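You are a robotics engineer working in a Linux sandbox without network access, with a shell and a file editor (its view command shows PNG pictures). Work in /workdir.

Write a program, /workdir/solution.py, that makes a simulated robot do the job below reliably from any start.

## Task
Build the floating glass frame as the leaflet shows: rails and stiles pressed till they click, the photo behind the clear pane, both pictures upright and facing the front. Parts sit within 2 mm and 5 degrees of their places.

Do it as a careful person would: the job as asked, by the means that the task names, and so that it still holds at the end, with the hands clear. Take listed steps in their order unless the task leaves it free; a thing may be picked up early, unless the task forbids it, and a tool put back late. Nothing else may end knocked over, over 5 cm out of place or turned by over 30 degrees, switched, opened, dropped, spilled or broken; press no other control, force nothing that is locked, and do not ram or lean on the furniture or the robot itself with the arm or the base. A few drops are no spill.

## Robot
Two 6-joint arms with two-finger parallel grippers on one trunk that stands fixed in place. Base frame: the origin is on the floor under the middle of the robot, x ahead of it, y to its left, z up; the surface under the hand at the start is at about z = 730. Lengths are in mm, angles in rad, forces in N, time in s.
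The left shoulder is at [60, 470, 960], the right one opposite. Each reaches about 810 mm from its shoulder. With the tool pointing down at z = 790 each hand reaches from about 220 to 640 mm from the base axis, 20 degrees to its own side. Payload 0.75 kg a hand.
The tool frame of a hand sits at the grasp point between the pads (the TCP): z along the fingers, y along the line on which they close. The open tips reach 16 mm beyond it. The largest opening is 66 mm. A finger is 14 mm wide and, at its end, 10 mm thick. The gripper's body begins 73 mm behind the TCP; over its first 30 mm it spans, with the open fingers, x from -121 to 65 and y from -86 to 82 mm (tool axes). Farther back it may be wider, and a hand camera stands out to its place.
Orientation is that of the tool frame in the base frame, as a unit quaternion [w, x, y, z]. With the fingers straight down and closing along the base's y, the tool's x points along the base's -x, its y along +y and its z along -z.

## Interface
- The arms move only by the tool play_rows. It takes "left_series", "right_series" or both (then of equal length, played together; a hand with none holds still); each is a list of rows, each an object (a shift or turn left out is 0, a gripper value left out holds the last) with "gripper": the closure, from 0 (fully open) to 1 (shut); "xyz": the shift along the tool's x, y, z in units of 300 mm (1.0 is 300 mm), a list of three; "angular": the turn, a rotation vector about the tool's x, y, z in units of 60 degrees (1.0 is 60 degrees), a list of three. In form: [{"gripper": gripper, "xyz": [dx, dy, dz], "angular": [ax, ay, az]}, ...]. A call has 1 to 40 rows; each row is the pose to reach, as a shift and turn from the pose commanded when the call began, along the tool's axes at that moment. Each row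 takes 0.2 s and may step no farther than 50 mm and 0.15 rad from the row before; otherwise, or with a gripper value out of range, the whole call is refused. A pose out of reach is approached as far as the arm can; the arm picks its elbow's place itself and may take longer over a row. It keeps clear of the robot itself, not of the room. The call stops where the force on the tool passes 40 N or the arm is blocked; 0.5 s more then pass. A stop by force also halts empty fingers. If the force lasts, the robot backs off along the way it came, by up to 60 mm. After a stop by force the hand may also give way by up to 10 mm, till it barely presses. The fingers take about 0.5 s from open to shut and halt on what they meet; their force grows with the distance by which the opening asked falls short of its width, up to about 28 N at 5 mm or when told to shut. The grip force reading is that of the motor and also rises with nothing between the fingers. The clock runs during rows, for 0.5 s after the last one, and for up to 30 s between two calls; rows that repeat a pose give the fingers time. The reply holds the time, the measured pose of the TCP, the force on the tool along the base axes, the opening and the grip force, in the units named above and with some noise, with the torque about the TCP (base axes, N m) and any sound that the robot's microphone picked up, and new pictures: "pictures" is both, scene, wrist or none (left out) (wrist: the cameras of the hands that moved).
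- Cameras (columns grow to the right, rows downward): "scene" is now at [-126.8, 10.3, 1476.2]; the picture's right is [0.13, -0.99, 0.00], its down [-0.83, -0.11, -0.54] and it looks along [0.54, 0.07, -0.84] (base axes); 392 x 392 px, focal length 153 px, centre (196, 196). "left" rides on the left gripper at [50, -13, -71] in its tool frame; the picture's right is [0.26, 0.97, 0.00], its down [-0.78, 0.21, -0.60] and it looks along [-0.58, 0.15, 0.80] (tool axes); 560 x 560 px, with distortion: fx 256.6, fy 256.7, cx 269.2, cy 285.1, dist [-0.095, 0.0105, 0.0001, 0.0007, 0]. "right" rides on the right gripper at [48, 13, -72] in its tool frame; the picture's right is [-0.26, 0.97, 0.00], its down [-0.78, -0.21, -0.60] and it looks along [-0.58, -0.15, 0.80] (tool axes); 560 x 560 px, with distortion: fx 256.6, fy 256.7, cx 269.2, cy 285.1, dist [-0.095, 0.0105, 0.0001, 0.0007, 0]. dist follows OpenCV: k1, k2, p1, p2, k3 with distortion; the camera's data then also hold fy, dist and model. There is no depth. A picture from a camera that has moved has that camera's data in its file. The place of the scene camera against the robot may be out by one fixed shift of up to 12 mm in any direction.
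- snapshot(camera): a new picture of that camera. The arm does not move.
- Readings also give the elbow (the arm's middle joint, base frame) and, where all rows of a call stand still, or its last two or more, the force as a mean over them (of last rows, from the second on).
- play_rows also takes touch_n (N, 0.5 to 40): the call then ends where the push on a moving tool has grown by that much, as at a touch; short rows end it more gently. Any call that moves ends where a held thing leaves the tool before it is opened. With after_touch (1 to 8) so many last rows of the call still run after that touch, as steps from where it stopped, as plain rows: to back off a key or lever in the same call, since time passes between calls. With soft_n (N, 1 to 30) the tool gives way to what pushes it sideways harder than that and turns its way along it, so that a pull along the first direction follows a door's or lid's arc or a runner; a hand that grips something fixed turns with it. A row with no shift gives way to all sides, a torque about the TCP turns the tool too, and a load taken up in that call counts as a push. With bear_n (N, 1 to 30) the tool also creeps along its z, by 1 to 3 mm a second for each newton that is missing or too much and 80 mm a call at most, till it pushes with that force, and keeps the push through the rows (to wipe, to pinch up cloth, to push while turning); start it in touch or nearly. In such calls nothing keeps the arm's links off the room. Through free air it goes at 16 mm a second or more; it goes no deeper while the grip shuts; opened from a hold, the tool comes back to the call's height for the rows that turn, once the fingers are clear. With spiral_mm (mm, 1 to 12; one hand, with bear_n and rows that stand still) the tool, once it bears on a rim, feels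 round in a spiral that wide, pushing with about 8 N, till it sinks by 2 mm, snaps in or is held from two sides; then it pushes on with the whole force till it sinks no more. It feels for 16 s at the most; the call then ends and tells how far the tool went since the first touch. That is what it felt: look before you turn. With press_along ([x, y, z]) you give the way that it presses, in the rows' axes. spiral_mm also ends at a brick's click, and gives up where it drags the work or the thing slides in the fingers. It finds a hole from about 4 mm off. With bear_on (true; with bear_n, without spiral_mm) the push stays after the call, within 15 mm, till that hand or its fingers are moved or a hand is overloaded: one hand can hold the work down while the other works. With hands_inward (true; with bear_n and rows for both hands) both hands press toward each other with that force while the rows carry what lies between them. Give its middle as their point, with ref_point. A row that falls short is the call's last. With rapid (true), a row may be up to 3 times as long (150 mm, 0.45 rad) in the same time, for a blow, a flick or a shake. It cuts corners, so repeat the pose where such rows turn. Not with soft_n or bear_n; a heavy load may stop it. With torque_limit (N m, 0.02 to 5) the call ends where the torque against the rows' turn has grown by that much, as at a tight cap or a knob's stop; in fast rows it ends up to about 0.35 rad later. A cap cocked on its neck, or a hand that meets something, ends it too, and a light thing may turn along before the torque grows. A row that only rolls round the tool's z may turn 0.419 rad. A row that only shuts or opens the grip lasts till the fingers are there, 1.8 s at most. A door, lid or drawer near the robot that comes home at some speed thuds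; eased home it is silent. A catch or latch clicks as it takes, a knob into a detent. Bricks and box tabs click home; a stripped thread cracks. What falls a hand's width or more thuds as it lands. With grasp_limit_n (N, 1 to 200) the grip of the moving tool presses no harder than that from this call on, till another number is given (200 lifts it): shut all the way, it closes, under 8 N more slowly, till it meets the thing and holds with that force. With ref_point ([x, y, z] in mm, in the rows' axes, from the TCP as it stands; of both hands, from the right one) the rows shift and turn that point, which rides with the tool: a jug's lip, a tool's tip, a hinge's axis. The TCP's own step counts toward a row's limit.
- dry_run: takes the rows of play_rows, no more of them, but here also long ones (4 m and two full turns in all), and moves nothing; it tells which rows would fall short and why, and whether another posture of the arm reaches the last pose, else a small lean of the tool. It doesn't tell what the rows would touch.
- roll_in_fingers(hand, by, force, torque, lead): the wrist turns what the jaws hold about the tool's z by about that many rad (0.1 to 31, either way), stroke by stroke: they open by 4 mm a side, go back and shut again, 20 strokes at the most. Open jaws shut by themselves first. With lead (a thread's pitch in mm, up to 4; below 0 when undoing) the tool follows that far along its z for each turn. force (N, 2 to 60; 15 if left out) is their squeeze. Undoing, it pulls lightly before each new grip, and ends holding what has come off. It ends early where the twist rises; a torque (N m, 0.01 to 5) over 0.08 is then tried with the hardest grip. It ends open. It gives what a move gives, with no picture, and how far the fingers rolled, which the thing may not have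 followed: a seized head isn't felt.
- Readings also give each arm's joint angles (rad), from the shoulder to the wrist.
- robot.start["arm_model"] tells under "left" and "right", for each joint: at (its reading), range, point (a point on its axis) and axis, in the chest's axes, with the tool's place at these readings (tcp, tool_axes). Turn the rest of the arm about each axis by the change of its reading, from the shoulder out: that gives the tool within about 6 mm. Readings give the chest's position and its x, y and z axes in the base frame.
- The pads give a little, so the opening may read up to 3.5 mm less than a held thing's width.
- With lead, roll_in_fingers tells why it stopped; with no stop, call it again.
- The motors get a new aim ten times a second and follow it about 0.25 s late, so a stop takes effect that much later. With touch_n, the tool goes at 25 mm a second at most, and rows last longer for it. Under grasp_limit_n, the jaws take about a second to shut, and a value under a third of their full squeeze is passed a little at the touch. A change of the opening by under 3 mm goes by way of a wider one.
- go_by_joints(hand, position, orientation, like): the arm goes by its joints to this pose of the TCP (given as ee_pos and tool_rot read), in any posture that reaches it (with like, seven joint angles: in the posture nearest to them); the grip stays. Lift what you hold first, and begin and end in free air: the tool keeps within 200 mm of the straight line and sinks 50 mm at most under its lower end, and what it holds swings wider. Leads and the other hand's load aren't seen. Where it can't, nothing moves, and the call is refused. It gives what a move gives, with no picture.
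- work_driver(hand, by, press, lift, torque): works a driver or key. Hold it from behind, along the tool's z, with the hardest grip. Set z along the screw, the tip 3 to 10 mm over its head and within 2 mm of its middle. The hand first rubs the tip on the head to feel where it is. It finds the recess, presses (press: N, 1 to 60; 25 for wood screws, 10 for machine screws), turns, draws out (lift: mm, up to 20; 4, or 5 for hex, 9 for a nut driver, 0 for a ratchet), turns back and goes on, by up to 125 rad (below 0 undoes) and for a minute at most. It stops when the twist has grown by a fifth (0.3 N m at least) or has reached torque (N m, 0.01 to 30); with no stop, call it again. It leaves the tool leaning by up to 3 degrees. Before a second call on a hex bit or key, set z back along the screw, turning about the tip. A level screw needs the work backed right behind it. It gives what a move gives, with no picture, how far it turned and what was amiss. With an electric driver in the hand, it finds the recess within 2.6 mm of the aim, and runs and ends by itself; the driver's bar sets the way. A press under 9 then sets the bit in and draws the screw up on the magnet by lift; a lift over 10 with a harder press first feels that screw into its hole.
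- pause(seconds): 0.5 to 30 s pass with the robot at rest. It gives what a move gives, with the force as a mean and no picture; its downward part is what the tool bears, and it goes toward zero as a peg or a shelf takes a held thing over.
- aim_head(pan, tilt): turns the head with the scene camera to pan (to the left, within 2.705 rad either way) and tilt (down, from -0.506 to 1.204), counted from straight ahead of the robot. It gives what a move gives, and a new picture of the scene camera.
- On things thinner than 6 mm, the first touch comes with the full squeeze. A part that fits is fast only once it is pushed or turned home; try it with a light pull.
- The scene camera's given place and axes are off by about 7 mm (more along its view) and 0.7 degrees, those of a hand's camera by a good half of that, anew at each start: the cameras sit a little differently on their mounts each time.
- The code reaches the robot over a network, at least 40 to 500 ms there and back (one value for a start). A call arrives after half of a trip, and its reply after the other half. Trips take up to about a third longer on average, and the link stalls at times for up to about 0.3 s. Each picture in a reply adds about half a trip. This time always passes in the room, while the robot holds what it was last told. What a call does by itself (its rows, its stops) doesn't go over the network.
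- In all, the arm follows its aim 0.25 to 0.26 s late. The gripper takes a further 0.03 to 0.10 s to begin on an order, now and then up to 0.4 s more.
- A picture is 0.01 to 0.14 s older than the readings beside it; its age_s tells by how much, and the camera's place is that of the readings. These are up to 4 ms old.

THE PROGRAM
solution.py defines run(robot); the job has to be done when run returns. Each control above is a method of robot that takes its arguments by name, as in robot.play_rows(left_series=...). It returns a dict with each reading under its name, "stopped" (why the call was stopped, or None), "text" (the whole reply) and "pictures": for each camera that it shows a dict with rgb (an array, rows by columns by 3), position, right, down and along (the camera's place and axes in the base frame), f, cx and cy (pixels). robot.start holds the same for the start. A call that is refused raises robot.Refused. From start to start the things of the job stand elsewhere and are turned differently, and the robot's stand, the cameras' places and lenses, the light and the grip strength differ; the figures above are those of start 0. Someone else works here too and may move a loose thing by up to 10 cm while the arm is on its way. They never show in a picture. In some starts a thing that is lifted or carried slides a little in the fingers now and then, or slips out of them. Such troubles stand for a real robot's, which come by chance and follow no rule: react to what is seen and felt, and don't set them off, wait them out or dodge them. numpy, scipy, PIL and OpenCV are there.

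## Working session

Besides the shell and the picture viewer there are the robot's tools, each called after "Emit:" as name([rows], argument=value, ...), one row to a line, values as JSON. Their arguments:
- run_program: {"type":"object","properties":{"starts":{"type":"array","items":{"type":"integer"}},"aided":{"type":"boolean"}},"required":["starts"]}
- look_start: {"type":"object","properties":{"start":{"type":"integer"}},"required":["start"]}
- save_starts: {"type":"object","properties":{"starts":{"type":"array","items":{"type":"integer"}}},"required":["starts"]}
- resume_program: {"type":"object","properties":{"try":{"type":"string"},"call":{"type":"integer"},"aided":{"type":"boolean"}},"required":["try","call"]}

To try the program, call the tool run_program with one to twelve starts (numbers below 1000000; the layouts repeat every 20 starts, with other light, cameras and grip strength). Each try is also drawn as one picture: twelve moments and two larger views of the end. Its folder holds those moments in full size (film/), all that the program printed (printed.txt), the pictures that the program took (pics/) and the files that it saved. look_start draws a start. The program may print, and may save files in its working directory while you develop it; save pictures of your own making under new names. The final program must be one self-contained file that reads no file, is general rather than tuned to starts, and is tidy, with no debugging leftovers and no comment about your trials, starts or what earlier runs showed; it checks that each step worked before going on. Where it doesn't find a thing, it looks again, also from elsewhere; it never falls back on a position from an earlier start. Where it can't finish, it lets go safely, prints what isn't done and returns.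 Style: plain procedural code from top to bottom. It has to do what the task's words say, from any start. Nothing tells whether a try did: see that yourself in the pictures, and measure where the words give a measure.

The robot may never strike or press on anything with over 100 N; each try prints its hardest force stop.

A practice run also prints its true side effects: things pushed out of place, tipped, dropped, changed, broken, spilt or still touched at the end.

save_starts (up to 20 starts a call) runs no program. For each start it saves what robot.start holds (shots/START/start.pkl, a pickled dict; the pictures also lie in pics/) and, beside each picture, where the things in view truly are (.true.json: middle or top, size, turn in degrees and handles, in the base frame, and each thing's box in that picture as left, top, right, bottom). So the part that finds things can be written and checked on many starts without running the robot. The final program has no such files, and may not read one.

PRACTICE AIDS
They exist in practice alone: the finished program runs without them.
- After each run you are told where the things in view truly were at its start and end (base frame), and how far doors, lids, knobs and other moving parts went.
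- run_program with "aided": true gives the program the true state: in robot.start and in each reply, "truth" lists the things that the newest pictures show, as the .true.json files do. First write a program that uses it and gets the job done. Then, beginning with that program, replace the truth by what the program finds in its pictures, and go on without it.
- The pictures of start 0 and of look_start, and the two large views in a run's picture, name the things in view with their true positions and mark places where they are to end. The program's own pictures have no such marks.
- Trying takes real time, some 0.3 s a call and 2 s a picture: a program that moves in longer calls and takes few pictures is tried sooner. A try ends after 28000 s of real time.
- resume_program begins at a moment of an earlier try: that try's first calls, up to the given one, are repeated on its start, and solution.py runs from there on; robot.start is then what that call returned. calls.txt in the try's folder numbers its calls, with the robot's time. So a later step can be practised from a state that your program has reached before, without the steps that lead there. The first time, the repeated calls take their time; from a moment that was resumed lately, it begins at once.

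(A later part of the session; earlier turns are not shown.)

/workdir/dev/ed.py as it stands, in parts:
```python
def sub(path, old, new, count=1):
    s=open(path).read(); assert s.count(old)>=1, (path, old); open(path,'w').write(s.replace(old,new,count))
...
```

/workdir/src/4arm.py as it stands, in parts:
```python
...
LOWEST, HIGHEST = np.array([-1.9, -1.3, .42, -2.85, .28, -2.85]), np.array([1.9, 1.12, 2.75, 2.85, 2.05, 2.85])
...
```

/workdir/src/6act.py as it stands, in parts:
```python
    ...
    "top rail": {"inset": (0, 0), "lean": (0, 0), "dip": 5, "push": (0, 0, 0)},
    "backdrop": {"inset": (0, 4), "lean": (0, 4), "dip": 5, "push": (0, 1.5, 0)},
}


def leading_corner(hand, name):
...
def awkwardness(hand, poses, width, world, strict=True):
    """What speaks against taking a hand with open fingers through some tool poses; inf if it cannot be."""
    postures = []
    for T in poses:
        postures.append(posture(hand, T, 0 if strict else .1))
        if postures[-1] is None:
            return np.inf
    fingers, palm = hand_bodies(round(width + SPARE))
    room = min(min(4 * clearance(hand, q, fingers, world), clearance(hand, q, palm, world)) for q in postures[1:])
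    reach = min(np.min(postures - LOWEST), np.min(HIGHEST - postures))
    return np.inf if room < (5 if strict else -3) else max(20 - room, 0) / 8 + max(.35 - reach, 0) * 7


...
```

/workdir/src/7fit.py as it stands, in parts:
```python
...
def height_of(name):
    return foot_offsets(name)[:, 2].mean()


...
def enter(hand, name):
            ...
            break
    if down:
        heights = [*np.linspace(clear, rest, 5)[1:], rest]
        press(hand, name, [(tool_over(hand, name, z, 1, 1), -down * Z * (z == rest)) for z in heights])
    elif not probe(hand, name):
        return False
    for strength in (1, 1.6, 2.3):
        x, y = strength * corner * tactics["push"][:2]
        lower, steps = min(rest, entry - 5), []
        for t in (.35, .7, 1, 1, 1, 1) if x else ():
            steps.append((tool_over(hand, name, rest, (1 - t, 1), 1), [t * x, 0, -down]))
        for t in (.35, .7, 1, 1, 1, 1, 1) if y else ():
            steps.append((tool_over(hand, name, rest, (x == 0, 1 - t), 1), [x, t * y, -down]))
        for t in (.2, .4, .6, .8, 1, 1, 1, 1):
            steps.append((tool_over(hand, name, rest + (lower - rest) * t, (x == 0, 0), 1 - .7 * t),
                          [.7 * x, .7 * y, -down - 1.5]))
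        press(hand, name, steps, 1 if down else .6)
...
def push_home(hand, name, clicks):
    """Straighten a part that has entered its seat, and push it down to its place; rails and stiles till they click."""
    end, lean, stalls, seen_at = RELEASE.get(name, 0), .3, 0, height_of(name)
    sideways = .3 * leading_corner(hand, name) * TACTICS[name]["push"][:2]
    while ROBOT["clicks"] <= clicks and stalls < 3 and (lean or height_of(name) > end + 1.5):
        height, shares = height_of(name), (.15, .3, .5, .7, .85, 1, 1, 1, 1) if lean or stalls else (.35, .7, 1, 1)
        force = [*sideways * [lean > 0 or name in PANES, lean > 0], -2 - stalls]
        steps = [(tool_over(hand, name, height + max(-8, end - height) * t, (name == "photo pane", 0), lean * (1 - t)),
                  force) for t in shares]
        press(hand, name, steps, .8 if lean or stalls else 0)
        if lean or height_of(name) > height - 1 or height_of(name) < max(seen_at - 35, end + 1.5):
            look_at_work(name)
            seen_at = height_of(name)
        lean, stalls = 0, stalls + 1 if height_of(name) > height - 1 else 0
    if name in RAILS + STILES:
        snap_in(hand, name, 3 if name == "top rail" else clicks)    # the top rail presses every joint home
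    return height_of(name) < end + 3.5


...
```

```bash
cd /workdir; cat dev/dbg2.py dev/t9.py dev/fake.py; cat lg lr; ls dev
```

```text
# ======== DEBUG HARNESS (not part of the solution)
import sys, pickle, time, io, os, traceback
np.set_printoptions(precision=2, suppress=True, linewidth=220)
DBG = {'n': 0, 'rgb': {}, 't0': time.time(), 't': 0, 'off': False}
def tw(T):
    d = twist(T); return np.r_[d[:3], np.degrees(d[3:])].round(2)
def sd(n):
    d = np.sqrt(np.diag(n['cov'])); return np.r_[d[:3], np.degrees(d[3:])].round(2)
LOGF = None
def P(*a):
    global LOGF
    if LOGF is None: LOGF = sys.stdout if DBG['off'] else open('log.txt', 'w')
    print('[%d %.0fs]' % (DBG['n'], DBG['t']), *a, file=LOGF, flush=True)
_make_view = make_view
def make_view(picture, camera_node):
    v = _make_view(picture, camera_node); v['call'] = DBG['n']
    DBG['rgb'][id(v['image'])] = (v['image'], cv2.imencode('.png', picture['rgb'])[1])
    for k in list(DBG['rgb'])[:-8]:
        if not any(a.get('view', {}).get('image') is DBG['rgb'][k][0] for a in ARM.values()): del DBG['rgb'][k]
    return v
class _Pk(pickle.Pickler):
    def persistent_id(self, o):
        if isinstance(o, dict) and 'tangents' in o:
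            for k, s in SHAPES.items():
                if s is o: return ('s', k)
        if isinstance(o, np.ndarray) and id(o) in DBG['rgb']: return ('i', DBG['rgb'][id(o)][1].tobytes())
class _Up(pickle.Unpickler):
    def persistent_load(self, p):
        if p[0] == 's': return SHAPES[p[1]]
        b = np.frombuffer(p[1], np.uint8); im = cv2.GaussianBlur(cv2.imdecode(b, 1).astype(np.float32), (0, 0), .5) + 12
        DBG['rgb'][id(im)] = (im, b); return im
def dump(tag, **extra):
    if DBG['off']: return
    with open('%s_%03d.pkl' % (tag, DBG['n']), 'wb') as f:
        _Pk(f).dump({'ARM': ARM, 'THING': THING, 'n': DBG['n'], 'JOB': {k: v for k, v in ROBOT.items() if k != 'robot'}, **extra})
def load(path):
    DBG['rgb'].clear()
    d = _Up(open(path, 'rb')).load()
    ARM.clear(); ARM.update(d['ARM']); THING.clear(); THING.update(d['THING']); ROBOT.update(d['JOB']); DBG['n'] = d['n']
    return d
_call = call
def call(control, **a):
    if DBG['t'] > DBG.get('cap', 1e9): raise Cap()
    r = _call(control, **a); DBG['n'] += 1; DBG['t'] = r.get('t', DBG['t']); DBG['key'] = keyof(r)
    if control == 'snapshot' and 'heard' in r['text']: P('SNAPSHOT', r['text'])
    if control != 'snapshot':
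        hs = [h for h in HANDS if h + '_series' in a] or [a.get('hand', 'left')]; h = hs[0]
        extra = [l for l in r['text'].split('\n') if not l.startswith(('left_', 'right_', 'chest', 'head', 't:')) and 'joints allow' not in l]
        P('   ', h[0], len(a.get(h + '_series', [])), [k for k in a if 'series' not in k] or '', 'at', tool(h)[:3, 3], 'F', r[h + '_contact_force'], 'op', r[h + '_opening'], r['stopped'] or '', extra or '', {k: r[k] for k in r if 'sound' in k} or '')
    return r
_play = play
def play(hand, postures, *a, **k):
    r = _play(hand, postures, *a, **k); G = frames(ARM[hand]['geometry'], postures[-1])[-1]
    P('        miss', tool(hand)[:3, 3] - G[:3, 3], np.degrees(twist(tool(hand) @ inv(G))[3:]), 'dq', np.degrees(ARM[hand]['q'] - postures[-1]), 'side', ARM[hand]['side'].astype(int))
    return r
_interpret = interpret
def interpret(views, wanted=(), **k):
    hands = [h for h in HANDS if any(v is ARM[h]['view'] for v in views)]
    dump('look', hands=hands, wanted=wanted, k=k)
    T0 = {h: tool(h) for h in HANDS}; W0 = {n: t['T'] for n, t in THING.items()}; t = time.process_time()
    c = _interpret(views, wanted, **k)
    P('LOOK', hands, wanted, '%.1fs' % (time.process_time() - t), ' '.join('%s %d/%d' % (n[:6], *v[:2]) + ('(%d/%d)' % (*v[3:],) if n in wanted else '') for n, v in c.items() if v[1]))
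    for h in hands: P('      innov', h[0], tw(inv(T0[h]) @ tool(h)), 'sd', sd(ARM[h]['tool']))
    for n, th in THING.items():
        m = apart(W0[n], th['T'])
        if n in wanted or m[0] > 1 or m[1] > 1: P('      ', n, 'moved', tw(inv(W0[n]) @ th['T']), 'at', tw(inv(where(THING['plinth'])) @ where(th)), 'sd', sd(th))
    dump('seen', hands=hands)
    return c
def checkpoint(label):
    if DBG['off']: return
    dump('state'); open('states.txt','a').write('%d %s %s\n' % (DBG['n'], DBG.get('key'), label)); P('CHECKPOINT', label)
def keyof(r):
    return '%.1f' % r['t'] if 'left_ee_pos' in r else '/'.join('%.0f' % x for x in list(r['pictures'].values())[0]['position'])
def resume(robot):
    if robot.start.get('t', 1) < .5: return None
    best = None
    for l in open('/workdir/resume.txt').read().splitlines():
        r, n = l.split()[:2]; n = int(n)
        f = [f for f in ('/workdir/runs/%s/%s_%03d.pkl' % (r, k, n) for k in ('state', 'seen')) if os.path.exists(f)][0]
        load(f); s = robot.start
        if 'left_ee_pos' in s: d = sum(np.linalg.norm(frames(nominal(h), ARM[h]['read'])[-1][:3, 3] - s[h + '_ee_pos']) for h in HANDS)
        else: d = sum(np.linalg.norm((frames(nominal(h), ARM[h]['read'])[-1] @ ARM[h]['camera']['T'])[:3, 3] - p['position']) for h, p in s['pictures'].items())
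        if best is None or d < best[0]: best = d, f
    load(best[1]); ROBOT['robot'] = robot; P('RESUMED', best); print('RESUMED', best)
    return best[1]
def rel(name):
    T = inv(where(THING['plinth']) @ PLACES[name]) @ where(THING[name])
    return tw(T @ turn(Z, 180) if T[0, 0] < 0 else T)
_plan = plan
def plan(name):
    t = time.process_time(); r = _plan(name)
    P('PLAN', name, r[0], 'cost %.1f' % r[1][0], 'pad', (r[1][1] @ PAD)[:3, 3], 'dir', r[1][1][:3, 2], 'camx', r[1][1][:3, 0], 'stop', None if r[2] is None else tw(inv(where(THING['plinth'])) @ r[2]), '%.1fs' % (time.process_time() - t))
    return r
_law = look_at_work
def look_at_work(name, *a, **k):
    _law(name, *a, **k); o = foot_offsets(name) if 'goal' in THING[name] else np.zeros((4, 3))
    T = inv(seat(name)) @ inv(where(THING['plinth'])) @ where(THING[name]); R = seat(name)[:3, :3]
    P('REL', name, 'low', o[0].round(1), 'z', o[1:, 2].round(1), 'rot', (R @ tw(T)[3:]).round(1), 'seat', (seat(name) - THING[name]['goal'])[:3, 3].round(1), 'plinth', where(THING['plinth'])[:2, 3].round(1))
class Cap(BaseException): pass
def guarded(f):
    def run(robot):
        try: f(robot)
        except (Exception, Cap): P(traceback.format_exc()); print(traceback.format_exc()[-300:])
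        P('END real %.0f s, cpu %.0f s' % (time.time() - DBG['t0'], time.process_time()))
    return run
def traced(f):
    def g(hand, name, *a):
        P('BEGIN', f.__name__, name, *a[:1]); r = f(hand, name, *a); P('RESULT', f.__name__, name, r); return r
    return g
enter, push_home, let_go, carry_over, probe = map(traced, (enter, push_home, let_go, carry_over, probe))
def FO(name):
    o = foot_offsets(name); return 'low', o[0].round(1), 'high', o[3].round(1)
_hover, _press, _glide, _to = hover, press, glide, top_offset
def hover(hand, name, *a):
    n = DBG['n']; r = _hover(hand, name, *a); P('HOVER', name, DBG['n'] - n, 'moves', *FO(name)); return r
def press(hand, name, *a):
    _press(hand, name, *a); P('FOOT', *FO(name))
def glide(hand, goal, pace=12., touching=False):
    _glide(hand, goal, pace, touching)
    for name in held(hand):
        if touching and 'goal' in THING[name]: P('FOOT', *FO(name))
def top_offset(name):
    r = _to(name); P('TOP', round(r, 1)); return r
_fit_in = fit_in
def fit_in(hand, name):
    checkpoint('held '+name); return _fit_in(hand, name)
_install = install
def install(name):
    DBG['cap'] = DBG['t'] + DBG.get('allow', 420)
    if THING[name]['parent'] is not THING['plinth']: _install(name)
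    P('DONE', name, rel(name), 'clicks', ROBOT['clicks']); checkpoint('in ' + name); DBG['cap'] = 1e9
_print = print
def print(*a, **k):
    _print(*a, **k)
    if 'file' not in k and not DBG['off']: P('PRINT', *a)
_gb = get_bearings
def get_bearings(robot):
    if resume(robot) is None:
        _gb(robot); checkpoint('found')
run = guarded(run)
# the whole program on an ideal robot without pictures: fake.py LAYOUT[:x,y] ...
exec(open('dev/c4.py').read())
import io
class Fake:
    class Refused(Exception): pass
    def __init__(s): s.cmd={h:frames(nominal(h),ARM[h]['command'])[-1] for h in HANDS}; s.op={h:66 for h in HANDS}; s.t=0
    def play_rows(s,**a):
        (k,rows),=a.items(); h=k[:-7]; assert 1<=len(rows)<=40; last=np.eye(4); s.t+=.2*len(rows)+1.2; text=''
        for r in rows:
            if 'gripper' in r: s.op[h]=DBG['w'] if r['gripper']==1 else 66*(1-r['gripper']); continue
            T=from_twist(np.r_[np.array(r['xyz'])*300,np.array(r['angular'])*np.pi/3]); mm,dg=apart(last,T); last=T
            assert mm<=50 and dg<=8.59,(mm,dg)
        s.cmd[h]=s.cmd[h]@last; T=DBG.pop('to',None)
        T=frames(nominal(h),ARM[h]['read'])[-1] if T is None else T
        x,y,z,w=Rotation.from_matrix(T[:3,:3]).as_quat()
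        return {'t':s.t,'text':DBG.pop('text',''),'stopped':None,h+'_ee_pos':T[:3,3],h+'_tool_rot':[w,x,y,z],h+'_opening':s.op[h],h+'_contact_force':[0,0,0]}
_p2,_b2,_pk2,_s2=play,bear,pick,send
def send(h,c):
    if 'goal' in DBG: DBG['to']=DBG.pop('goal')
    r=_s2(h,c); return r
def play(h,ps,touching=False):
    c=frames(nominal(h),ps[-1])[-1]; DBG['goal']=c; _p2(h,ps); take_reading(h,c)
def bear(h,steps,*a):
    DBG['goal']=steps[-1][0]
    if steps[-1][1][2]<-9.5: DBG['text']='heard: snap'
    _b2(h,steps,*a)
def pick(name,h,g,stop): DBG['w']=g[2]-.5; _pk2(name,h,g,stop)
def snapshots(h): return []
def keyof(r): return ''
def interpret(v,wanted=()): return {n:np.full(5,100) for n in THING}
def get_bearings(r): ROBOT.update(robot=r,clicks=0,setbacks=0)
def P(*a):
    if a[0] in ('PLAN','DONE') or 0: _print('  ',*[x for x in (a if a[0]!='PLAN' else a[:6]+a[6:8]+a[10:])])
if '-q' in sys.argv:
    def P(*a):
        if a[0]=='PLAN': _print('  %s %s %s %s%s'%(a[1][:6],a[2][0],a[3][5:],a[5].round().astype(int)[1:],'' if a[11] is None else ' ->'),end='')
    def print(*a):
        if 'its place.' not in a[0]: _print(*a)
for a in sys.argv[1:]:
    if a[0]=='-': continue
    s,_,p=a.partition(':'); setup(int(s),eval(p) if p else None); _print('\nlayout',a,where(THING['plinth'])[:2,3])
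    for h in HANDS:
        ARM[h]["command"] = ARM[h]["read"] + lead(h, ARM[h]["read"], np.zeros(6)); calibrate_camera(h,DBG['st']['pictures'][h])
    DBG['t']=0; run(Fake()); _print(' t',round(DBG['t']))
#!/bin/bash
# lg RUN from to [pattern-to-drop]
awk -v a=$2 -v b=$3 '/^\[[0-9]+ /{n=substr($1,2)+0} n>=a&&n<=b' runs/$1/log.txt | sed 's/  */ /g; s/\[ /[/g; s/ \]/]/g' | grep -v -E "${4:-XXXX}" | cut -c1-${W:-230}
#!/bin/bash
# lr RUN from to : compact view
./lg $1 $2 $3 'miss \[|innov|moved|LOOK' | sed -E 's/ sd \[[^]]*\]//; s/ op [0-9.]+//; s/ [0-9]+s\]/]/; s/REL [a-z]+ [a-z]+/  R/; s/ at \[[^]]*\]//; s/plinth \[([-0-9.]+) ([-0-9.]+) [-0-9.]+\]/p \1 \2/' | awk '/^\[[0-9]+\] [lr] /{printf "%s", $0; next} {sub(/^\[[0-9]+\] +R/," R"); print}' | cut -c1-${W:-260}
a1.py
a2.py
a3.py
a4.py
a5.py
a6.py
a7.py
b1.py
b2.py
c1.py
c10.py
c11.py
c12.py
c2.py
c3.py
c4.py
c5.py
c6.py
c7.py
c8.py
c9.py
d1.py
d2.py
d3.py
dbg.py
dbg2.py
dims.py
e1.py
e2.py
e3.py
e4.py
e5.py
e6.py
e7.py
e8.py
ed.py
fake.py
fing.py
geo.py
kin.py
lib0.py
models.py
mounts.pkl
off.py
plot.py
shapes.py
sheet.py
show.py
st1.py
t1.py
t10.py
t11.py
t12.py
t13.py
t2.py
t3.py
t4.py
t5.py
t6.py
t7.py
t8.py
t9.py
vis.py
```

```bash
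cd /workdir; cat dev/c4.py dev/off.py dev/ed.py dev/c12.py; time python dev/fake.py 0 2>&1 | tail -30
```

```text
# planner on true layouts
exec(open('dev/off.py').read()); exec(open('dev/dbg2.py').read()); DBG['off']=True
def setup(s,Pn=None):
    st=pickle.load(open('shots/%d/start.pkl'%s,'rb'))
    THING.clear()
    for hand in HANDS:
        ARM[hand] = {"errors": np.zeros(30), "doubt": np.diag(ARM_DOUBT ** 2), "tool": node(np.eye(4)),"side": np.zeros(6), "open hand": shape([(s, HAND) for s in hand_solids(66, 1.5)])}
    note_readings(st); DBG['st']=st
    tr=json.load(open('shots/%d/pics/000_scene.true.json'%s))['things']
    Pc={1:(525,0),4:(575,50),13:(575,50),6:(525,100),9:(525,100),16:(525,100),8:(475,150),10:(475,0),17:(475,0),11:(475,100),12:(475,100),14:(475,-50),15:(475,-50)}.get(s%20,(475,50)); d=np.subtract(Pn or Pc,Pc); Pc=Pn or Pc; Pl=shift(Pc[0],Pc[1],759)
    THING['plinth']=node(Pl,spread(1,1),None,SHAPES['plinth']); THING['board']=node(Pl@shift(-50,0,-20),spread(1,1),None,SHAPES['board'])
    for n in STANDS: THING[n]=in_stand(n,THING['board'])
    for n,(x,y,yaw) in zip(STILES,[(-107,-182,2),(-115,-236,-3)]): THING[n]=node(Pl@shift(x,y,-6)@turn(Z,yaw)@turn(Y,-90)@shift(z=-STILE_LENGTH/2),spread(1,1),None,STILE)
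    for n in RAILS:
        t=[t for t in tr if n in t['name']]
        c,yaw=(t[0]['centre'][:2]+d,t[0]['yaw']) if t else ((Pc[0]-110,Pc[1]+(250 if n[0]=='b' else -320)),0)
        THING[n]=node(shift(c[0],c[1],739)@turn(Z,yaw-90),spread(1,1),None,SHAPES[n])
# offline helpers: exec(open('dev/off.py').read())
import sys,pickle,time,json
sys.path.append('/workdir'); import build
exec(build.src)
np.set_printoptions(precision=2,suppress=True,linewidth=220)
def tw(T):
    d=twist(T); return np.r_[d[:3],np.degrees(d[3:])].round(2)
def sd(n):
    d=np.sqrt(np.diag(n['cov'])); return np.r_[d[:3],np.degrees(d[3:])].round(2)
def montage(ims,path,w=3):
    ims=list(ims); w=min(w,len(ims))
    ims=[cv2.resize(i,ims[0].shape[1::-1]) for i in ims]
    while len(ims)%w: ims.append(np.zeros_like(ims[0]))
    cv2.imwrite(path,np.vstack([np.hstack(ims[i:i+w]) for i in range(0,len(ims),w)]))
def overlay(view, things, scale=1.5, gamma=0.75, text=''):
    im=np.clip(view['image']-12,0,255)[...,::-1]
    im=(255*(im/255)**gamma).astype(np.uint8)
    im=cv2.resize(im,None,fx=scale,fy=scale,interpolation=cv2.INTER_CUBIC)
    e=visible_edges(view,things)
    if len(e['owner']):
        pl,st=edge_candidates(view,e,3)
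        ok=agreement(np.zeros(len(pl)),pl,st,.8).max(1)>.2
        for p,o,s in zip(e['pixels'],ok,e['signed']):
            q=((p+.5)*scale-.5)*16
            cv2.circle(im,(int(q[0]),int(q[1])),12,((0,255,0) if s else (255,255,0)) if o else ((0,0,255) if s else (255,0,255)),-1,cv2.LINE_AA,4)
    if view['image'].shape[0]>=560:
        R=where(view['node'])[:3,:3]; k=int(np.round(np.degrees(np.arctan2(R[2,0],-R[2,1]))/90))%4
        im=np.ascontiguousarray(np.rot90(im,k))
    cv2.putText(im,text,(5,18),0,0.55,(0,255,255),1)
    return im
def sub(path, old, new, count=1):
    s=open(path).read(); assert s.count(old)>=1, (path, old); open(path,'w').write(s.replace(old,new,count))
def between(path, a, b, new):
    s=open(path).read(); i=s.index(a); j=s.index(b,i+1) if b else len(s); open(path,'w').write(s[:i]+new+s[j:])
exec(open('dev/c4.py').read()); ROBOT['setbacks']=0
for s in (0,1,4,8,14):
    setup(s); print('layout',s,where(THING['plinth'])[:2,3])
    lodge(THING['bottom rail'],THING['plinth'],PLACES['bottom rail'],1,1)
    for name in STILES:
        w=seat_scene(name)
        for h in HANDS:
            R=[]
            for g in grips(name):
                c,goal=fitting(h,name,g,w)
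                e,l=over(h,name,goal,ENTRY[name],1,1),over(h,name,goal,0); G=g[1]
                if c<np.inf:
                    fi,pa=hand_bodies(round(g[2]+SPARE)); qs=[posture(h,T) for T in (e@G,l@G,l@G@shift(z=-35))]
                    R.append((round(g[0]+c,1),round(c,1),int((G@PAD)[2,3]),(goal@G)[:3,2].round(1),(goal@G)[2,0].round(1),[int(min(4*clearance(h,q,fi,w),clearance(h,q,pa,w))) for q in qs],np.minimum(qs-LOWEST,HIGHEST-qs).min(0).round(2)))
            R.sort(key=lambda r:r[0]); seen=set()
            for r in R:
                if (r[2],r[0]) not in seen and len(seen)<3: seen.add((r[2],r[0])); print('  ',name[:3],h[0],*r)
        lodge(THING[name],THING['plinth'],PLACES[name],1,1)
The second stile is in its place.
   PLAN photo pane left cost 0.3 pad [  0.   0. 134.] dir [ 0.   -0.34 -0.94] stop None 2.9s
the photo pane does not go into its seat; trying again
the photo pane does not go into its seat; trying again
the photo pane does not go into its seat; trying again
Traceback (most recent call last):
  File "/workdir/dev/fake.py", line 44, in <module>
    DBG['t']=0; run(Fake()); _print(' t',round(DBG['t']))
                ~~~^^^^^^^^
  File "<string>", line 1731, in run
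  File "<string>", line 132, in install
  File "<string>", line 1703, in install
  File "<string>", line 128, in fit_in
  File "<string>", line 1665, in fit_in
  File "<string>", line 110, in g
  File "<string>", line 1570, in enter
  File "<string>", line 110, in g
  File "<string>", line 1548, in probe
  File "<string>", line 121, in glide
  File "<string>", line 829, in glide
  File "/workdir/dev/fake.py", line 22, in play
    c=frames(nominal(h),ps[-1])[-1]; DBG['goal']=c; _p2(h,ps); take_reading(h,c)
                                                    ~~~^^^^^^
  File "<string>", line 55, in play
  File "<string>", line 766, in play
  File "/workdir/dev/fake.py", line 20, in send
    r=_s2(h,c); return r
  File "<string>", line 745, in send
  File "<string>", line 45, in call
Cap
real	1m44.960s
user	1m36.963s
sys	0m7.888s
```

```bash
cd /workdir; sed -n 1,40p src_v2/7fit.py; grep -n "def enter" -A48 src_v2/7fit.py; grep -n "def push_home" -A40 src_v2/7fit.py
```

```text
# ---------------------------------------------------------------- fitting parts

SUPPORTS = {**dict.fromkeys(STILES, ("bottom rail",)), **dict.fromkeys((*PANES, "top rail"), STILES)}
# A corner of the end with which a part enters its seat.
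FOOT = {**dict.fromkeys(RAILS, (14, 66, 0)), **dict.fromkeys(STILES, (7.8, 3.8, -TENON_LENGTH)),
        **dict.fromkeys(PANES, (1.5, 52.5, 0)), "backdrop": (2.5, 90, 0)}
# A part enters with one corner first. That corner is set in from the seat's walls along x and y (mm) while the part
# leans toward it and its other end lags (degrees); it dips so far (mm) before pushes along x and y (N) slide it home.
TACTICS = {
    "bottom rail": {"inset": (3, 4), "lean": (5, 1.2, 0), "dip": 2, "push": (2.5, 2.5)},
    **dict.fromkeys(STILES, {"inset": (2.5, 2), "lean": (6, 9, 0), "dip": 1, "push": (2.2, 2)}),
    "photo pane": {"inset": (1.75, 2.5), "lean": (0, 7, 0), "dip": 2.5, "push": (0, 1.2)},
    "clear pane": {"inset": (3, .8), "lean": (0, 1.8, 0), "dip": 0, "push": (1.2, 1)},
    "top rail": {"inset": (0, 0), "lean": (0, 0, 0), "dip": 0, "push": (0, 0)},
    "backdrop": {"inset": (3, 4), "lean": (4, 1.2, .6), "dip": .5, "push": (1.5, 1.8)},
}


def seat(name):
    """A part's goal on the plinth, moved along with the parts that it enters."""
    goal, drift = THING[name]["goal"], []
    for support in (THING[other] for other in SUPPORTS.get(name, ())):
        mouth = goal[:3, 3] + [0, support["home"][1, 3], FOOT[name][2] + ENTRY[name]]
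        drift.append(apply(support["T"] @ inv(support["home"]), mouth) - mouth)
    return pose(np.mean(drift, axis=0)) @ goal @ turn(Z, np.degrees((drift[-1][0] - drift[0][0]) / 114)) if drift else goal


def foot_corners(name):
    return np.array([(x, y, 1) for x in (-1, 1) for y in (-1, 1)]) * FOOT[name]


def foot_offsets(name):
    """How far the corners of a part's foot are from their places, along the plinth's axes, lowest first."""
    corners = foot_corners(name)
    offsets = apply(inv(where(THING["plinth"])) @ where(THING[name]), corners) - apply(seat(name), corners)
    return offsets[np.argsort(offsets[:, 2])]


123:def enter(hand, name, corner):
124-    """Get a part's foot into its seat: one corner first, well inside, then slid to the walls till the rest drops in."""
125-    tactics, entry = TACTICS[name], ENTRY[name]
126-    clear, rest = (11 if name in PANES else 5), entry - tactics["dip"]
127-    tip = apply(inv(seat(name)), seat(name)[:3, 3] + np.multiply(FOOT[name], [*corner, 1]))
128-    for height in (clear + 5, clear, clear, clear, clear):
129-        T = tool_over(name, corner, entry + height, 1, 1)
130-        miss = apply(where(THING[name]), tip) - apply(T @ THING[name]["T"], tip)
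131-        if (np.abs(miss) < [*np.maximum(np.multiply(tactics["inset"], .4), .6), 4]).all() and apart(tool(hand), T)[1] < 1:
132-            break
133-        glide(hand, T, 5)
134-        look_at_work(name, False)
135-    heights = [*np.linspace(entry + clear, rest, 5)[1:], rest]
136-    press(hand, name, [(tool_over(name, corner, z, 1, 1), -2 * Z * (z == rest)) for z in heights])
137-    for strength in (1, 1.6, 2.3):
138-        x, y = strength * corner * tactics["push"]
139-        steps = [(tool_over(name, corner, rest, (x == 0, 1), 1), [x, 0, -2])] * 5
140-        steps += [(tool_over(name, corner, rest, (x == 0, 0), 1), [x, y, -2])] * 6
141-        steps += [(tool_over(name, corner, rest + (entry - 6 - rest) * t, (x == 0, 0), 1 - .7 * t), [.7 * x, .7 * y, -3.5])
142-                  for t in (.2, .4, .6, .8, 1, 1, 1, 1)]
143-        press(hand, name, steps, 1)
144-        look_at_work(name)
145-        offsets = foot_offsets(name)
146-        if (offsets[0, :2] * corner > [3.5, 2.5]).any():
147-            return False
148-        if offsets[2, 2] < entry - 1.5:
149-            return True
150-    return False
151-
152-
153-def push_home(hand, name, corner):
154-    """Straighten a part that has entered its seat, and push it down to its place; rails and stiles till they click."""
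155-    clicks, end, lean = ROBOT["clicks"], RELEASE.get(name, 0), .3
156-    inset = (name == "photo pane", 0)
157-    for _ in range(12):
158-        height = height_of(name)
159-        aim_at = max(height - (8 if lean else 24), end)
160-        sideways = .3 * corner * TACTICS[name]["push"] * [lean > 0 or name in PANES, lean > 0]
161-        steps = [(tool_over(name, corner, height + (aim_at - height) * t, inset, lean * (1 - t)), [*sideways, -3])
162-                 for t in (.15, .3, .5, .7, .85, 1, 1, 1, 1)]
163-        press(hand, name, steps, .8 * (height - aim_at < 9))
164-        look_at_work(name)
165-        if height_of(name) < end + 2 or ROBOT["clicks"] > clicks or (height_of(name) > height - 1 and not lean):
166-            break
167-        lean = 0
168-    if name in RAILS + STILES:
169-        return snap_in(hand, name, corner, clicks)
170-    if name == "photo pane" and height_of(name) < 3:
171-        press(hand, name, [(tool_over(name, corner, 0), [1.5, 0, -1])] * 6, .8)
153:def push_home(hand, name, corner):
154-    """Straighten a part that has entered its seat, and push it down to its place; rails and stiles till they click."""
155-    clicks, end, lean = ROBOT["clicks"], RELEASE.get(name, 0), .3
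156-    inset = (name == "photo pane", 0)
157-    for _ in range(12):
158-        height = height_of(name)
159-        aim_at = max(height - (8 if lean else 24), end)
160-        sideways = .3 * corner * TACTICS[name]["push"] * [lean > 0 or name in PANES, lean > 0]
161-        steps = [(tool_over(name, corner, height + (aim_at - height) * t, inset, lean * (1 - t)), [*sideways, -3])
162-                 for t in (.15, .3, .5, .7, .85, 1, 1, 1, 1)]
163-        press(hand, name, steps, .8 * (height - aim_at < 9))
164-        look_at_work(name)
165-        if height_of(name) < end + 2 or ROBOT["clicks"] > clicks or (height_of(name) > height - 1 and not lean):
166-            break
167-        lean = 0
168-    if name in RAILS + STILES:
169-        return snap_in(hand, name, corner, clicks)
170-    if name == "photo pane" and height_of(name) < 3:
171-        press(hand, name, [(tool_over(name, corner, 0), [1.5, 0, -1])] * 6, .8)
172-    return height_of(name) < end + 3
173-
174-
175-def snap_in(hand, name, corner, clicks):
176-    """Press a part ever harder till it clicks. If no click is heard, a light pull tells whether it is fast."""
177-    for force in (7, 10, 13, 16, 19):
178-        if ROBOT["clicks"] > clicks and height_of(name) < 2.5:
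179-            break
180-        press(hand, name, [(tool_over(name, corner, min(height_of(name), 1)), -force * Z)] * 6, .6)
181-        look_at_work(name)
182-    if ROBOT["clicks"] > clicks:
183-        return True
184-    height = height_of(name)
185-    press(hand, name, [(tool(hand), pull * Z) for pull in (-9, 0, 2, 4, 5, 5, 5, 5)], .6)
186-    look_at_work(name)
187-    return height_of(name) < min(height + 1.2, 3.5)
188-
189-
190-def let_go(hand, name):
191-    """Leave a part in its seat and see that it stays there."""
192-    ease_off(hand)
193-    slack = ((.8, .4, .4), (.2, .6, .3)) if name in STANDS else ((.4, .4, .4), (.4, .4, .4))
```

```bash
cd /workdir; cat > /tmp/e.py <<'E'
exec(open('dev/ed.py').read())
f='src/7fit.py'
sub(f,"lower, steps = min(rest, entry - 5), []","lower, steps = entry - 6, []")
sub(f,"(x == 0, 0), 1 - .7 * t),","(x == 0, 0), 1 - (1 - LAST_LEAN) * t),")
sub(f,"RELEASE.get(name, 0), .3, 0, height_of(name)","RELEASE.get(name, 0), LAST_LEAN, 0, height_of(name)")
sub('src/6act.py','''    "backdrop": {"inset": (0, 4), "lean": (0, 4), "dip": 5, "push": (0, 1.5, 0)},
}
''','''    "backdrop": {"inset": (0, 4), "lean": (0, 4), "dip": 5, "push": (0, 1.5, 0)},
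}
LAST_LEAN = .15    # the share of the lean that is left when all corners are in
''')
sub('src/6act.py','''    reach = min(np.min(postures - LOWEST), np.min(HIGHEST - postures))
    return np.inf if room < (5 if strict else -3) else max(20 - room, 0) / 8 + max(.35 - reach, 0) * 7''','''    margins = np.minimum(postures - LOWEST, HIGHEST - postures).min(0)
    strain = np.maximum([.15, .15, .35, .15, .25, .15] - margins, 0).max()
    return np.inf if room < (5 if strict else -3) else max(20 - room, 0) / 8 + 7 * strain''')
E
python /tmp/e.py; (python dev/fake.py -q 0 1 4 6 > /tmp/f1.txt 2>&1 & python dev/fake.py -q 8 10 11 14 > /tmp/f2.txt 2>&1; wait); cat /tmp/f1.txt /tmp/f2.txt
```

```text
layout 0 [475.  50.]
  bottom l 4.5 [42 17] ->  bottom l 0.0 [ 0 17]  first  r 0.3 [ 0 24] ->  first  l 1.0 [ 0 50]  second r 0.3 [ 0 24]  photo  l 0.3 [  0 134]  clear  l 0.8 [  0 141]  top ra r 0.2 [ 0 10] ->  top ra l 0.2 [ 0 10]  backdr r 1.7 [-22 203] t 620

layout 1 [525.   0.]
  bottom l 4.5 [-42  17] ->  bottom r 0.8 [ 0 17]  first  r 3.0 [  0 100]  second r 0.7 [ 0 34]  photo  l 1.3 [  0 141]  clear  l 1.3 [  0 141]  top ra r 1.0 [ 0 10]  backdr r 1.9 [-22 203] t 515

layout 4 [575.  50.]
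  bottom l 4.5 [42 17] ->  bottom l 0.8 [ 0 17]  first  r 1.2 [ 0 24] ->  first  l 0.3 [ 0 24]  second r 0.4 [ 0 34]  photo  l 1.3 [  0 141]  clear  l 1.3 [  0 141]  top ra r 0.0 [ 0 10] ->  top ra l 1.2 [ 0 10]  backdr r 3.0 [-45 203] ->  backdr l 3.0 [ 45 203] t 624

layout 6 [525. 100.]
  bottom l 4.8 [55 17] ->  bottom l 0.0 [ 0 17]  first  r 0.3 [ 0 24] ->  first  l 0.4 [ 0 34]  second r 1.0 [ 0 50]  photo  l 0.6 [  0 134]  clear  l 0.8 [  0 141]  top ra r 0.0 [ 0 10] ->  top ra l 0.4 [ 0 10]  backdr r 3.5 [-80 190] t 593

layout 8 [475. 150.]
  bottom l 0.0 [ 0 17]  first  l 1.8 [ 0 70]  second l 3.0 [  0 100]  photo  l 0.0 [  0 134]  clear  l 0.5 [  0 141]  top ra r 0.0 [ 0 10] ->  top ra l 0.0 [ 0 10]  backdr l 3.0 [ 45 203] t 532

layout 10 [475.   0.]
  bottom l 0.2 [ 0 17]  first  r 1.8 [ 0 70]  second r 1.8 [ 0 70]  photo  l 0.6 [  0 134]  clear  l 1.1 [  0 141]  top ra r 0.6 [ 0 10]  backdr r 0.6 [  0 203] t 510

layout 11 [475. 100.]
  bottom l 0.0 [ 0 17]  first  r 0.3 [ 0 24] ->  first  l 1.8 [ 0 70]  second r 1.8 [ 0 70]  photo  l 0.3 [  0 134]  clear  l 0.8 [  0 141]  top ra r 0.0 [ 0 10] ->  top ra l 0.0 [ 0 10]  backdr r 2.8 [-45 203] t 565

layout 14 [475. -50.]
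  bottom l 4.0 [42 17] ->  bottom r 0.0 [ 0 17]  first  r 0.3 [ 0 24]  second r 1.8 [ 0 70]  photo  l 1.1 [ 13 134]  clear  l 1.1 [  0 141]  top ra r 2.3 [25 10]  backdr r 0.6 [  0 203] t 517
```

```bash
cd /workdir; grep -h "PLAN.*stile" runs/021_start*/log.txt | cut -c1-150 | sed 's/  */ /g'; cat dev/st1.py; python dev/c12.py 2>&1 | head -70
```

```text
[221 342s] PLAN first stile right cost 1.2 pad [ 0. 0. 24.] dir [-1. 0. 0.] camx [-0. 0. -1.] stop [-192.74 -56.3 -6.13 -78.94 -62.58 -78.9
[242 388s] PLAN first stile left cost 0.4 pad [ 0. 0. 34.] dir [-0.91 0. -0.42] camx [ 0.42 -0. -0.91] stop None 1.4s
[326 490s] PLAN second stile right cost 0.4 pad [ 0. 0. 34.] dir [-0.91 0. -0.42] camx [ 0.42 -0. -0.91] stop None 2.0s
[48 143s] PLAN first stile right cost 1.2 pad [ 0. 0. 24.] dir [-1. 0. 0.] camx [-0. 0. -1.] stop [-144.08 -145.55 -6. -67.01 -70.71 -67.01
[69 196s] PLAN first stile left cost 0.4 pad [ 0. 0. 34.] dir [-0.91 0. -0.42] camx [ 0.42 -0. -0.91] stop None 1.5s
[105 262s] PLAN second stile right cost 0.4 pad [ 0. 0. 34.] dir [-0.91 0. -0.42] camx [ 0.42 -0. -0.91] stop None 1.0s
[202 410s] PLAN second stile right cost 0.4 pad [ 0. 0. 34.] dir [-0.91 0. -0.42] camx [ 0.42 -0. -0.91] stop None 2.0s
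[225 338s] PLAN first stile right cost 0.4 pad [ 0. 0. 34.] dir [-0.91 0. -0.42] camx [ 0.42 -0. -0.91] stop [-168.31 36.37 -6.24 59.11 -
[246 386s] PLAN first stile left cost 0.7 pad [ 0. 0. 34.] dir [-0.97 0. -0.26] camx [ 0.26 -0. -0.97] stop None 0.6s
[317 487s] PLAN second stile right cost 0.4 pad [ 0. 0. 34.] dir [-0.91 0. -0.42] camx [ 0.42 -0. -0.91] stop None 1.1s
[72 191s] PLAN first stile right cost 1.8 pad [ 0. 0. 70.] dir [-0.91 0. -0.42] camx [-0.42 -0. 0.91] stop [-126.54 66.38 -6.01 54.79 -7
[89 231s] PLAN first stile left cost 0.3 pad [ 0. 0. 24.] dir [-0.91 0. -0.42] camx [ 0.42 -0. -0.91] stop None 0.8s
[161 355s] PLAN second stile right cost 0.4 pad [ 0. 0. 34.] dir [-0.91 0. -0.42] camx [ 0.42 -0. -0.91] stop None 0.8s
[71 212s] PLAN first stile right cost 1.0 pad [ 0. 0. 50.] dir [-0.91 0. -0.42] camx [-0.42 -0. 0.91] stop [-88.3 -33.73 -6.06 31.23 -86.01 
[88 250s] PLAN first stile left cost 1.0 pad [ 0. 0. 50.] dir [-0.91 0. -0.42] camx [-0.42 -0. 0.91] stop None 1.3s
[103 282s] PLAN first stile left cost 1.0 pad [ 0. 0. 50.] dir [-0.91 0. -0.42] camx [-0.42 -0. 0.91] stop None 0.9s
[117 307s] PLAN first stile left cost 1.0 pad [ 0. 0. 50.] dir [-0.91 0. -0.42] camx [-0.42 -0. 0.91] stop None 0.7s
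[131 332s] PLAN first stile left cost 1.0 pad [ 0. 0. 50.] dir [-0.91 0. -0.42] camx [-0.42 -0. 0.91] stop None 0.7s
[145 357s] PLAN first stile left cost 1.0 pad [ 0. 0. 50.] dir [-0.91 0. -0.42] camx [-0.42 -0. 0.91] stop None 0.7s
[159 382s] PLAN first stile left cost 1.0 pad [ 0. 0. 50.] dir [-0.91 0. -0.42] camx [-0.42 -0. 0.91] stop None 0.7s
[73 179s] PLAN first stile right cost 1.2 pad [ 0. 0. 24.] dir [-1. 0. 0.] camx [-0. 0. -1.] stop [-146.03 -20.41 -6.1 -75.89 -64.76 -75.89
[92 226s] PLAN first stile left cost 0.4 pad [ 0. 0. 34.] dir [-0.91 0. -0.42] camx [ 0.42 -0. -0.91] stop None 1.4s
[130 301s] PLAN second stile right cost 0.3 pad [ 0. 0. 24.] dir [-0.91 0. -0.42] camx [ 0.42 -0. -0.91] stop None 0.9s
[139 321s] PLAN second stile right cost 1.0 pad [ 0. 0. 50.] dir [-0.91 0. -0.42] camx [ 0.42 -0. -0.91] stop None 0.9s
[60 135s] PLAN first stile right cost 1.2 pad [ 0. 0. 34.] dir [-1. 0. 0.] camx [-0. 0. -1.] stop [-143.47 -148.76 -5.98 -76.48 -64.33 -76.48
[79 181s] PLAN first stile left cost 1.0 pad [ 0. 0. 50.] dir [-0.91 0. -0.42] camx [ 0.42 -0. -0.91] stop None 1.0s
[116 248s] PLAN second stile right cost 0.3 pad [ 0. 0. 24.] dir [-0.91 0. -0.42] camx [ 0.42 -0. -0.91] stop None 0.9s
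[223 417s] PLAN second stile right cost 0.3 pad [ 0. 0. 24.] dir [-0.91 0. -0.42] camx [ 0.42 -0. -0.91] stop None 0.9s
[107 308s] PLAN first stile right cost 0.4 pad [ 0. 0. 34.] dir [-0.91 0. -0.42] camx [ 0.42 -0. -0.91] stop None 1.1s
[203 496s] PLAN first stile right cost 0.4 pad [ 0. 0. 34.] dir [-0.91 0. -0.42] camx [ 0.42 -0. -0.91] stop None 0.9s
[292 680s] PLAN first stile right cost 0.4 pad [ 0. 0. 34.] dir [-0.91 0. -0.42] camx [ 0.42 -0. -0.91] stop None 0.9s
# entry statistics: st1.py RUNGLOB PART
import re,sys,glob
for r in sorted(glob.glob('runs/'+sys.argv[1])):
    on=False; L=[l.rstrip() for l in open(r+'/log.txt')]; out=''; last=''; pressed=False; k=0
    for l in L:
        l=re.sub(r'\s+',' ',l).replace('[ ','[')
        if 'PLAN' in l and sys.argv[2] in l and 'stop None' in l: print(r[-7:],' '.join(l.split()[2:])[5:].split('stop')[0])
        if 'BEGIN enter' in l and sys.argv[2] in l: on=True; out='  '+l.split()[0][1:]+' '+l[l.rindex('['):]; pressed=False; k=0
        if not on: continue
        m=re.search(r'\] ([lr]) (\d+) at .*F \[(.*?)\] op \S+ ?(.*)',l)
        if m and int(m[2])>=15:
            if not pressed: out+=' %dx %s'%(k,last)
            pressed=True; out+=' |F%.0f'%float(m[3].split(',')[2])+(' '+m[4][9:-2] if m[4] else '')
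        m=re.search(r'REL .* low (\[.*?\]) z \[(.*?)\]',l)
        if m:
            last=m[1]; k+=1
            if pressed: out+=' '+last+m[2].split()[-1]
        if 'RESULT enter' in l or 'PRINT' in l: print(out,l.split()[-1]); on=False
layout 0 [475.  50.]
   fir l 0.3 0.0 24 [ 0.8  0.  -0.6] -0.8 [30, 39, 55] [0.81 0.44 0.85 1.05 0.5  0.21]
   fir l 0.4 0.0 34 [ 0.8  0.  -0.6] -0.8 [34, 40, 61] [0.81 0.47 0.84 1.06 0.5  0.23]
   fir l 1.0 0.0 50 [ 0.8  0.  -0.6] -0.8 [38, 40, 63] [0.81 0.51 0.82 1.09 0.5  0.27]
   fir r 1.4 0.3 50 [ 0.   0.8 -0.6] -0.8 [27, 30, 33] [1.09 0.1  0.53 1.33 0.36 0.85]
   fir r 1.6 1.2 34 [ 0.   0.8 -0.6] -0.8 [14, 17, 32] [1.09 0.07 0.53 1.31 0.36 0.83]
   fir r 1.9 0.1 70 [ 0.   0.8 -0.6] -0.8 [40, 33, 33] [1.09 0.14 0.53 1.36 0.36 0.89]
   sec l 0.3 0.0 24 [ 0.8  0.  -0.6] -0.8 [28, 26, 45] [0.71 0.19 0.81 1.39 0.59 0.59]
   sec l 0.4 0.0 34 [ 0.8  0.  -0.6] -0.8 [28, 24, 43] [0.71 0.21 0.82 1.4  0.59 0.6 ]
   sec l 1.0 0.0 50 [ 0.8  0.  -0.6] -0.8 [30, 25, 52] [0.71 0.24 0.82 1.42 0.59 0.63]
   sec r 0.3 0.0 24 [ 0.8  0.  -0.6] -0.8 [30, 26, 45] [0.72 0.23 0.9  1.35 0.58 0.54]
   sec r 0.4 0.0 34 [ 0.8  0.  -0.6] -0.8 [35, 24, 43] [0.72 0.25 0.9  1.36 0.58 0.55]
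   sec r 1.0 0.0 50 [ 0.8  0.  -0.6] -0.8 [43, 25, 52] [0.72 0.28 0.9  1.38 0.58 0.58]
layout 1 [525.   0.]
   fir l 0.3 0.0 24 [ 0.8  0.  -0.6] -0.8 [31, 40, 55] [0.86 0.28 1.01 1.2  0.47 0.46]
   fir l 0.4 0.0 34 [ 0.8  0.  -0.6] -0.8 [34, 40, 61] [0.86 0.3  1.01 1.21 0.47 0.48]
   fir l 0.7 0.0 34 [ 1.   0.  -0.3] -1.0 [23, 25, 23] [0.79 0.19 1.06 0.91 0.75 0.17]
   fir r 1.5 0.4 50 [ 0.   0.8 -0.6] -0.8 [27, 30, 33] [1.22 0.09 0.51 1.4  0.47 0.86]
   fir r 1.7 1.3 34 [ 0.   0.8 -0.6] -0.8 [14, 17, 32] [1.22 0.06 0.5  1.38 0.47 0.84]
   fir r 2.0 0.2 70 [ 0.   0.8 -0.6] -0.8 [40, 33, 33] [1.22 0.12 0.51 1.42 0.48 0.89]
   sec l 3.9 0.9 100 [ 0.8  0.  -0.6] 0.8 [38, 36, 65] [0.75 0.02 0.23 1.62 0.63 1.15]
   sec l 4.2 1.1 100 [ 0.8  0.  -0.6] -0.8 [45, 36, 58] [0.76 0.02 0.19 1.63 0.63 1.  ]
   sec l 4.4 1.0 100 [ 1.   0.  -0.3] -1.0 [43, 52, 57] [0.7  0.   0.38 1.19 0.81 0.64]
   sec r 0.3 0.0 24 [ 0.8  0.  -0.6] -0.8 [33, 26, 45] [0.86 0.28 1.01 1.2  0.47 0.46]
   sec r 0.4 0.0 34 [ 0.8  0.  -0.6] -0.8 [35, 24, 43] [0.86 0.3  1.01 1.21 0.47 0.48]
   sec r 0.7 0.0 34 [ 1.   0.  -0.3] -1.0 [23, 25, 23] [0.79 0.19 1.06 0.91 0.75 0.17]
layout 4 [575.  50.]
   fir l 0.3 0.0 24 [ 0.8  0.  -0.6] -0.8 [31, 40, 55] [1.   0.31 1.06 1.04 0.37 0.39]
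   fir l 0.4 0.0 34 [ 0.8  0.  -0.6] -0.8 [34, 40, 61] [1.   0.33 1.07 1.06 0.37 0.42]
   fir l 1.0 0.0 50 [ 0.8  0.  -0.6] -0.8 [38, 40, 63] [1.   0.36 1.07 1.09 0.36 0.46]
   sec l 1.3 0.9 34 [ 0.8  0.  -0.6] -0.8 [28, 24, 43] [0.88 0.02 0.42 1.48 0.48 0.86]
   sec l 1.4 1.0 34 [ 0.9  0.  -0.4] -0.9 [38, 34, 55] [0.84 0.   0.5  1.23 0.59 0.63]
   sec l 1.7 0.7 50 [ 0.8  0.  -0.6] -0.8 [30, 25, 52] [0.88 0.05 0.43 1.5  0.48 0.88]
   sec r 0.9 0.5 34 [ 0.8  0.  -0.6] -0.8 [35, 24, 43] [0.89 0.07 0.53 1.43 0.46 0.8 ]
   sec r 1.0 0.7 24 [ 0.8  0.  -0.6] -0.8 [33, 26, 45] [0.89 0.05 0.53 1.42 0.46 0.79]
   sec r 1.1 0.7 34 [ 0.9  0.  -0.4] -0.9 [38, 34, 55] [0.86 0.05 0.6  1.18 0.58 0.57]
layout 8 [475. 150.]
   fir l 1.0 0.0 50 [ 0.8  0.  -0.6] 0.8 [23, 30, 22] [0.95 0.66 0.49 0.74 0.43 2.16]
   fir l 1.8 0.0 70 [ 0.8  0.  -0.6] 0.8 [43, 41, 24] [0.95 0.72 0.47 0.78 0.42 2.07]
   fir l 1.9 1.5 34 [ 0.8  0.  -0.6] 0.8 [7, 14, 24] [0.95 0.61 0.51 0.71 0.44 2.23]
   sec l 0.3 0.0 24 [ 0.8  0.  -0.6] -0.8 [28, 26, 45] [0.8  0.42 0.91 1.09 0.51 0.25]
   sec l 0.4 0.0 34 [ 0.8  0.  -0.6] -0.8 [28, 24, 43] [0.8  0.44 0.89 1.11 0.51 0.27]
   sec l 1.0 0.0 50 [ 0.8  0.  -0.6] -0.8 [30, 25, 52] [0.8  0.48 0.88 1.13 0.52 0.31]
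layout 14 [475. -50.]
   fir l 0.3 0.0 24 [ 0.8  0.  -0.6] -0.8 [30, 39, 55] [0.72 0.23 0.9  1.35 0.58 0.54]
   fir l 0.4 0.0 34 [ 0.8  0.  -0.6] -0.8 [34, 40, 61] [0.72 0.25 0.9  1.36 0.58 0.55]
   fir l 1.0 0.0 50 [ 0.8  0.  -0.6] -0.8 [38, 40, 63] [0.72 0.28 0.9  1.38 0.58 0.58]
   fir r 0.3 0.0 24 [ 0.8  0.  -0.6] -0.8 [30, 39, 55] [0.71 0.19 0.81 1.39 0.59 0.59]
   fir r 0.4 0.0 34 [ 0.8  0.  -0.6] -0.8 [40, 40, 61] [0.71 0.21 0.82 1.4  0.59 0.6 ]
   fir r 1.0 0.0 50 [ 0.8  0.  -0.6] -0.8 [56, 40, 63] [0.71 0.24 0.82 1.42 0.59 0.63]
   sec r 0.3 0.0 24 [ 0.8  0.  -0.6] -0.8 [30, 26, 45] [0.81 0.44 0.85 1.05 0.5  0.21]
   sec r 0.4 0.0 34 [ 0.8  0.  -0.6] -0.8 [35, 24, 43] [0.81 0.47 0.84 1.06 0.5  0.23]
   sec r 1.0 0.0 50 [ 0.8  0.  -0.6] -0.8 [43, 25, 52] [0.81 0.51 0.82 1.09 0.5  0.27]
```

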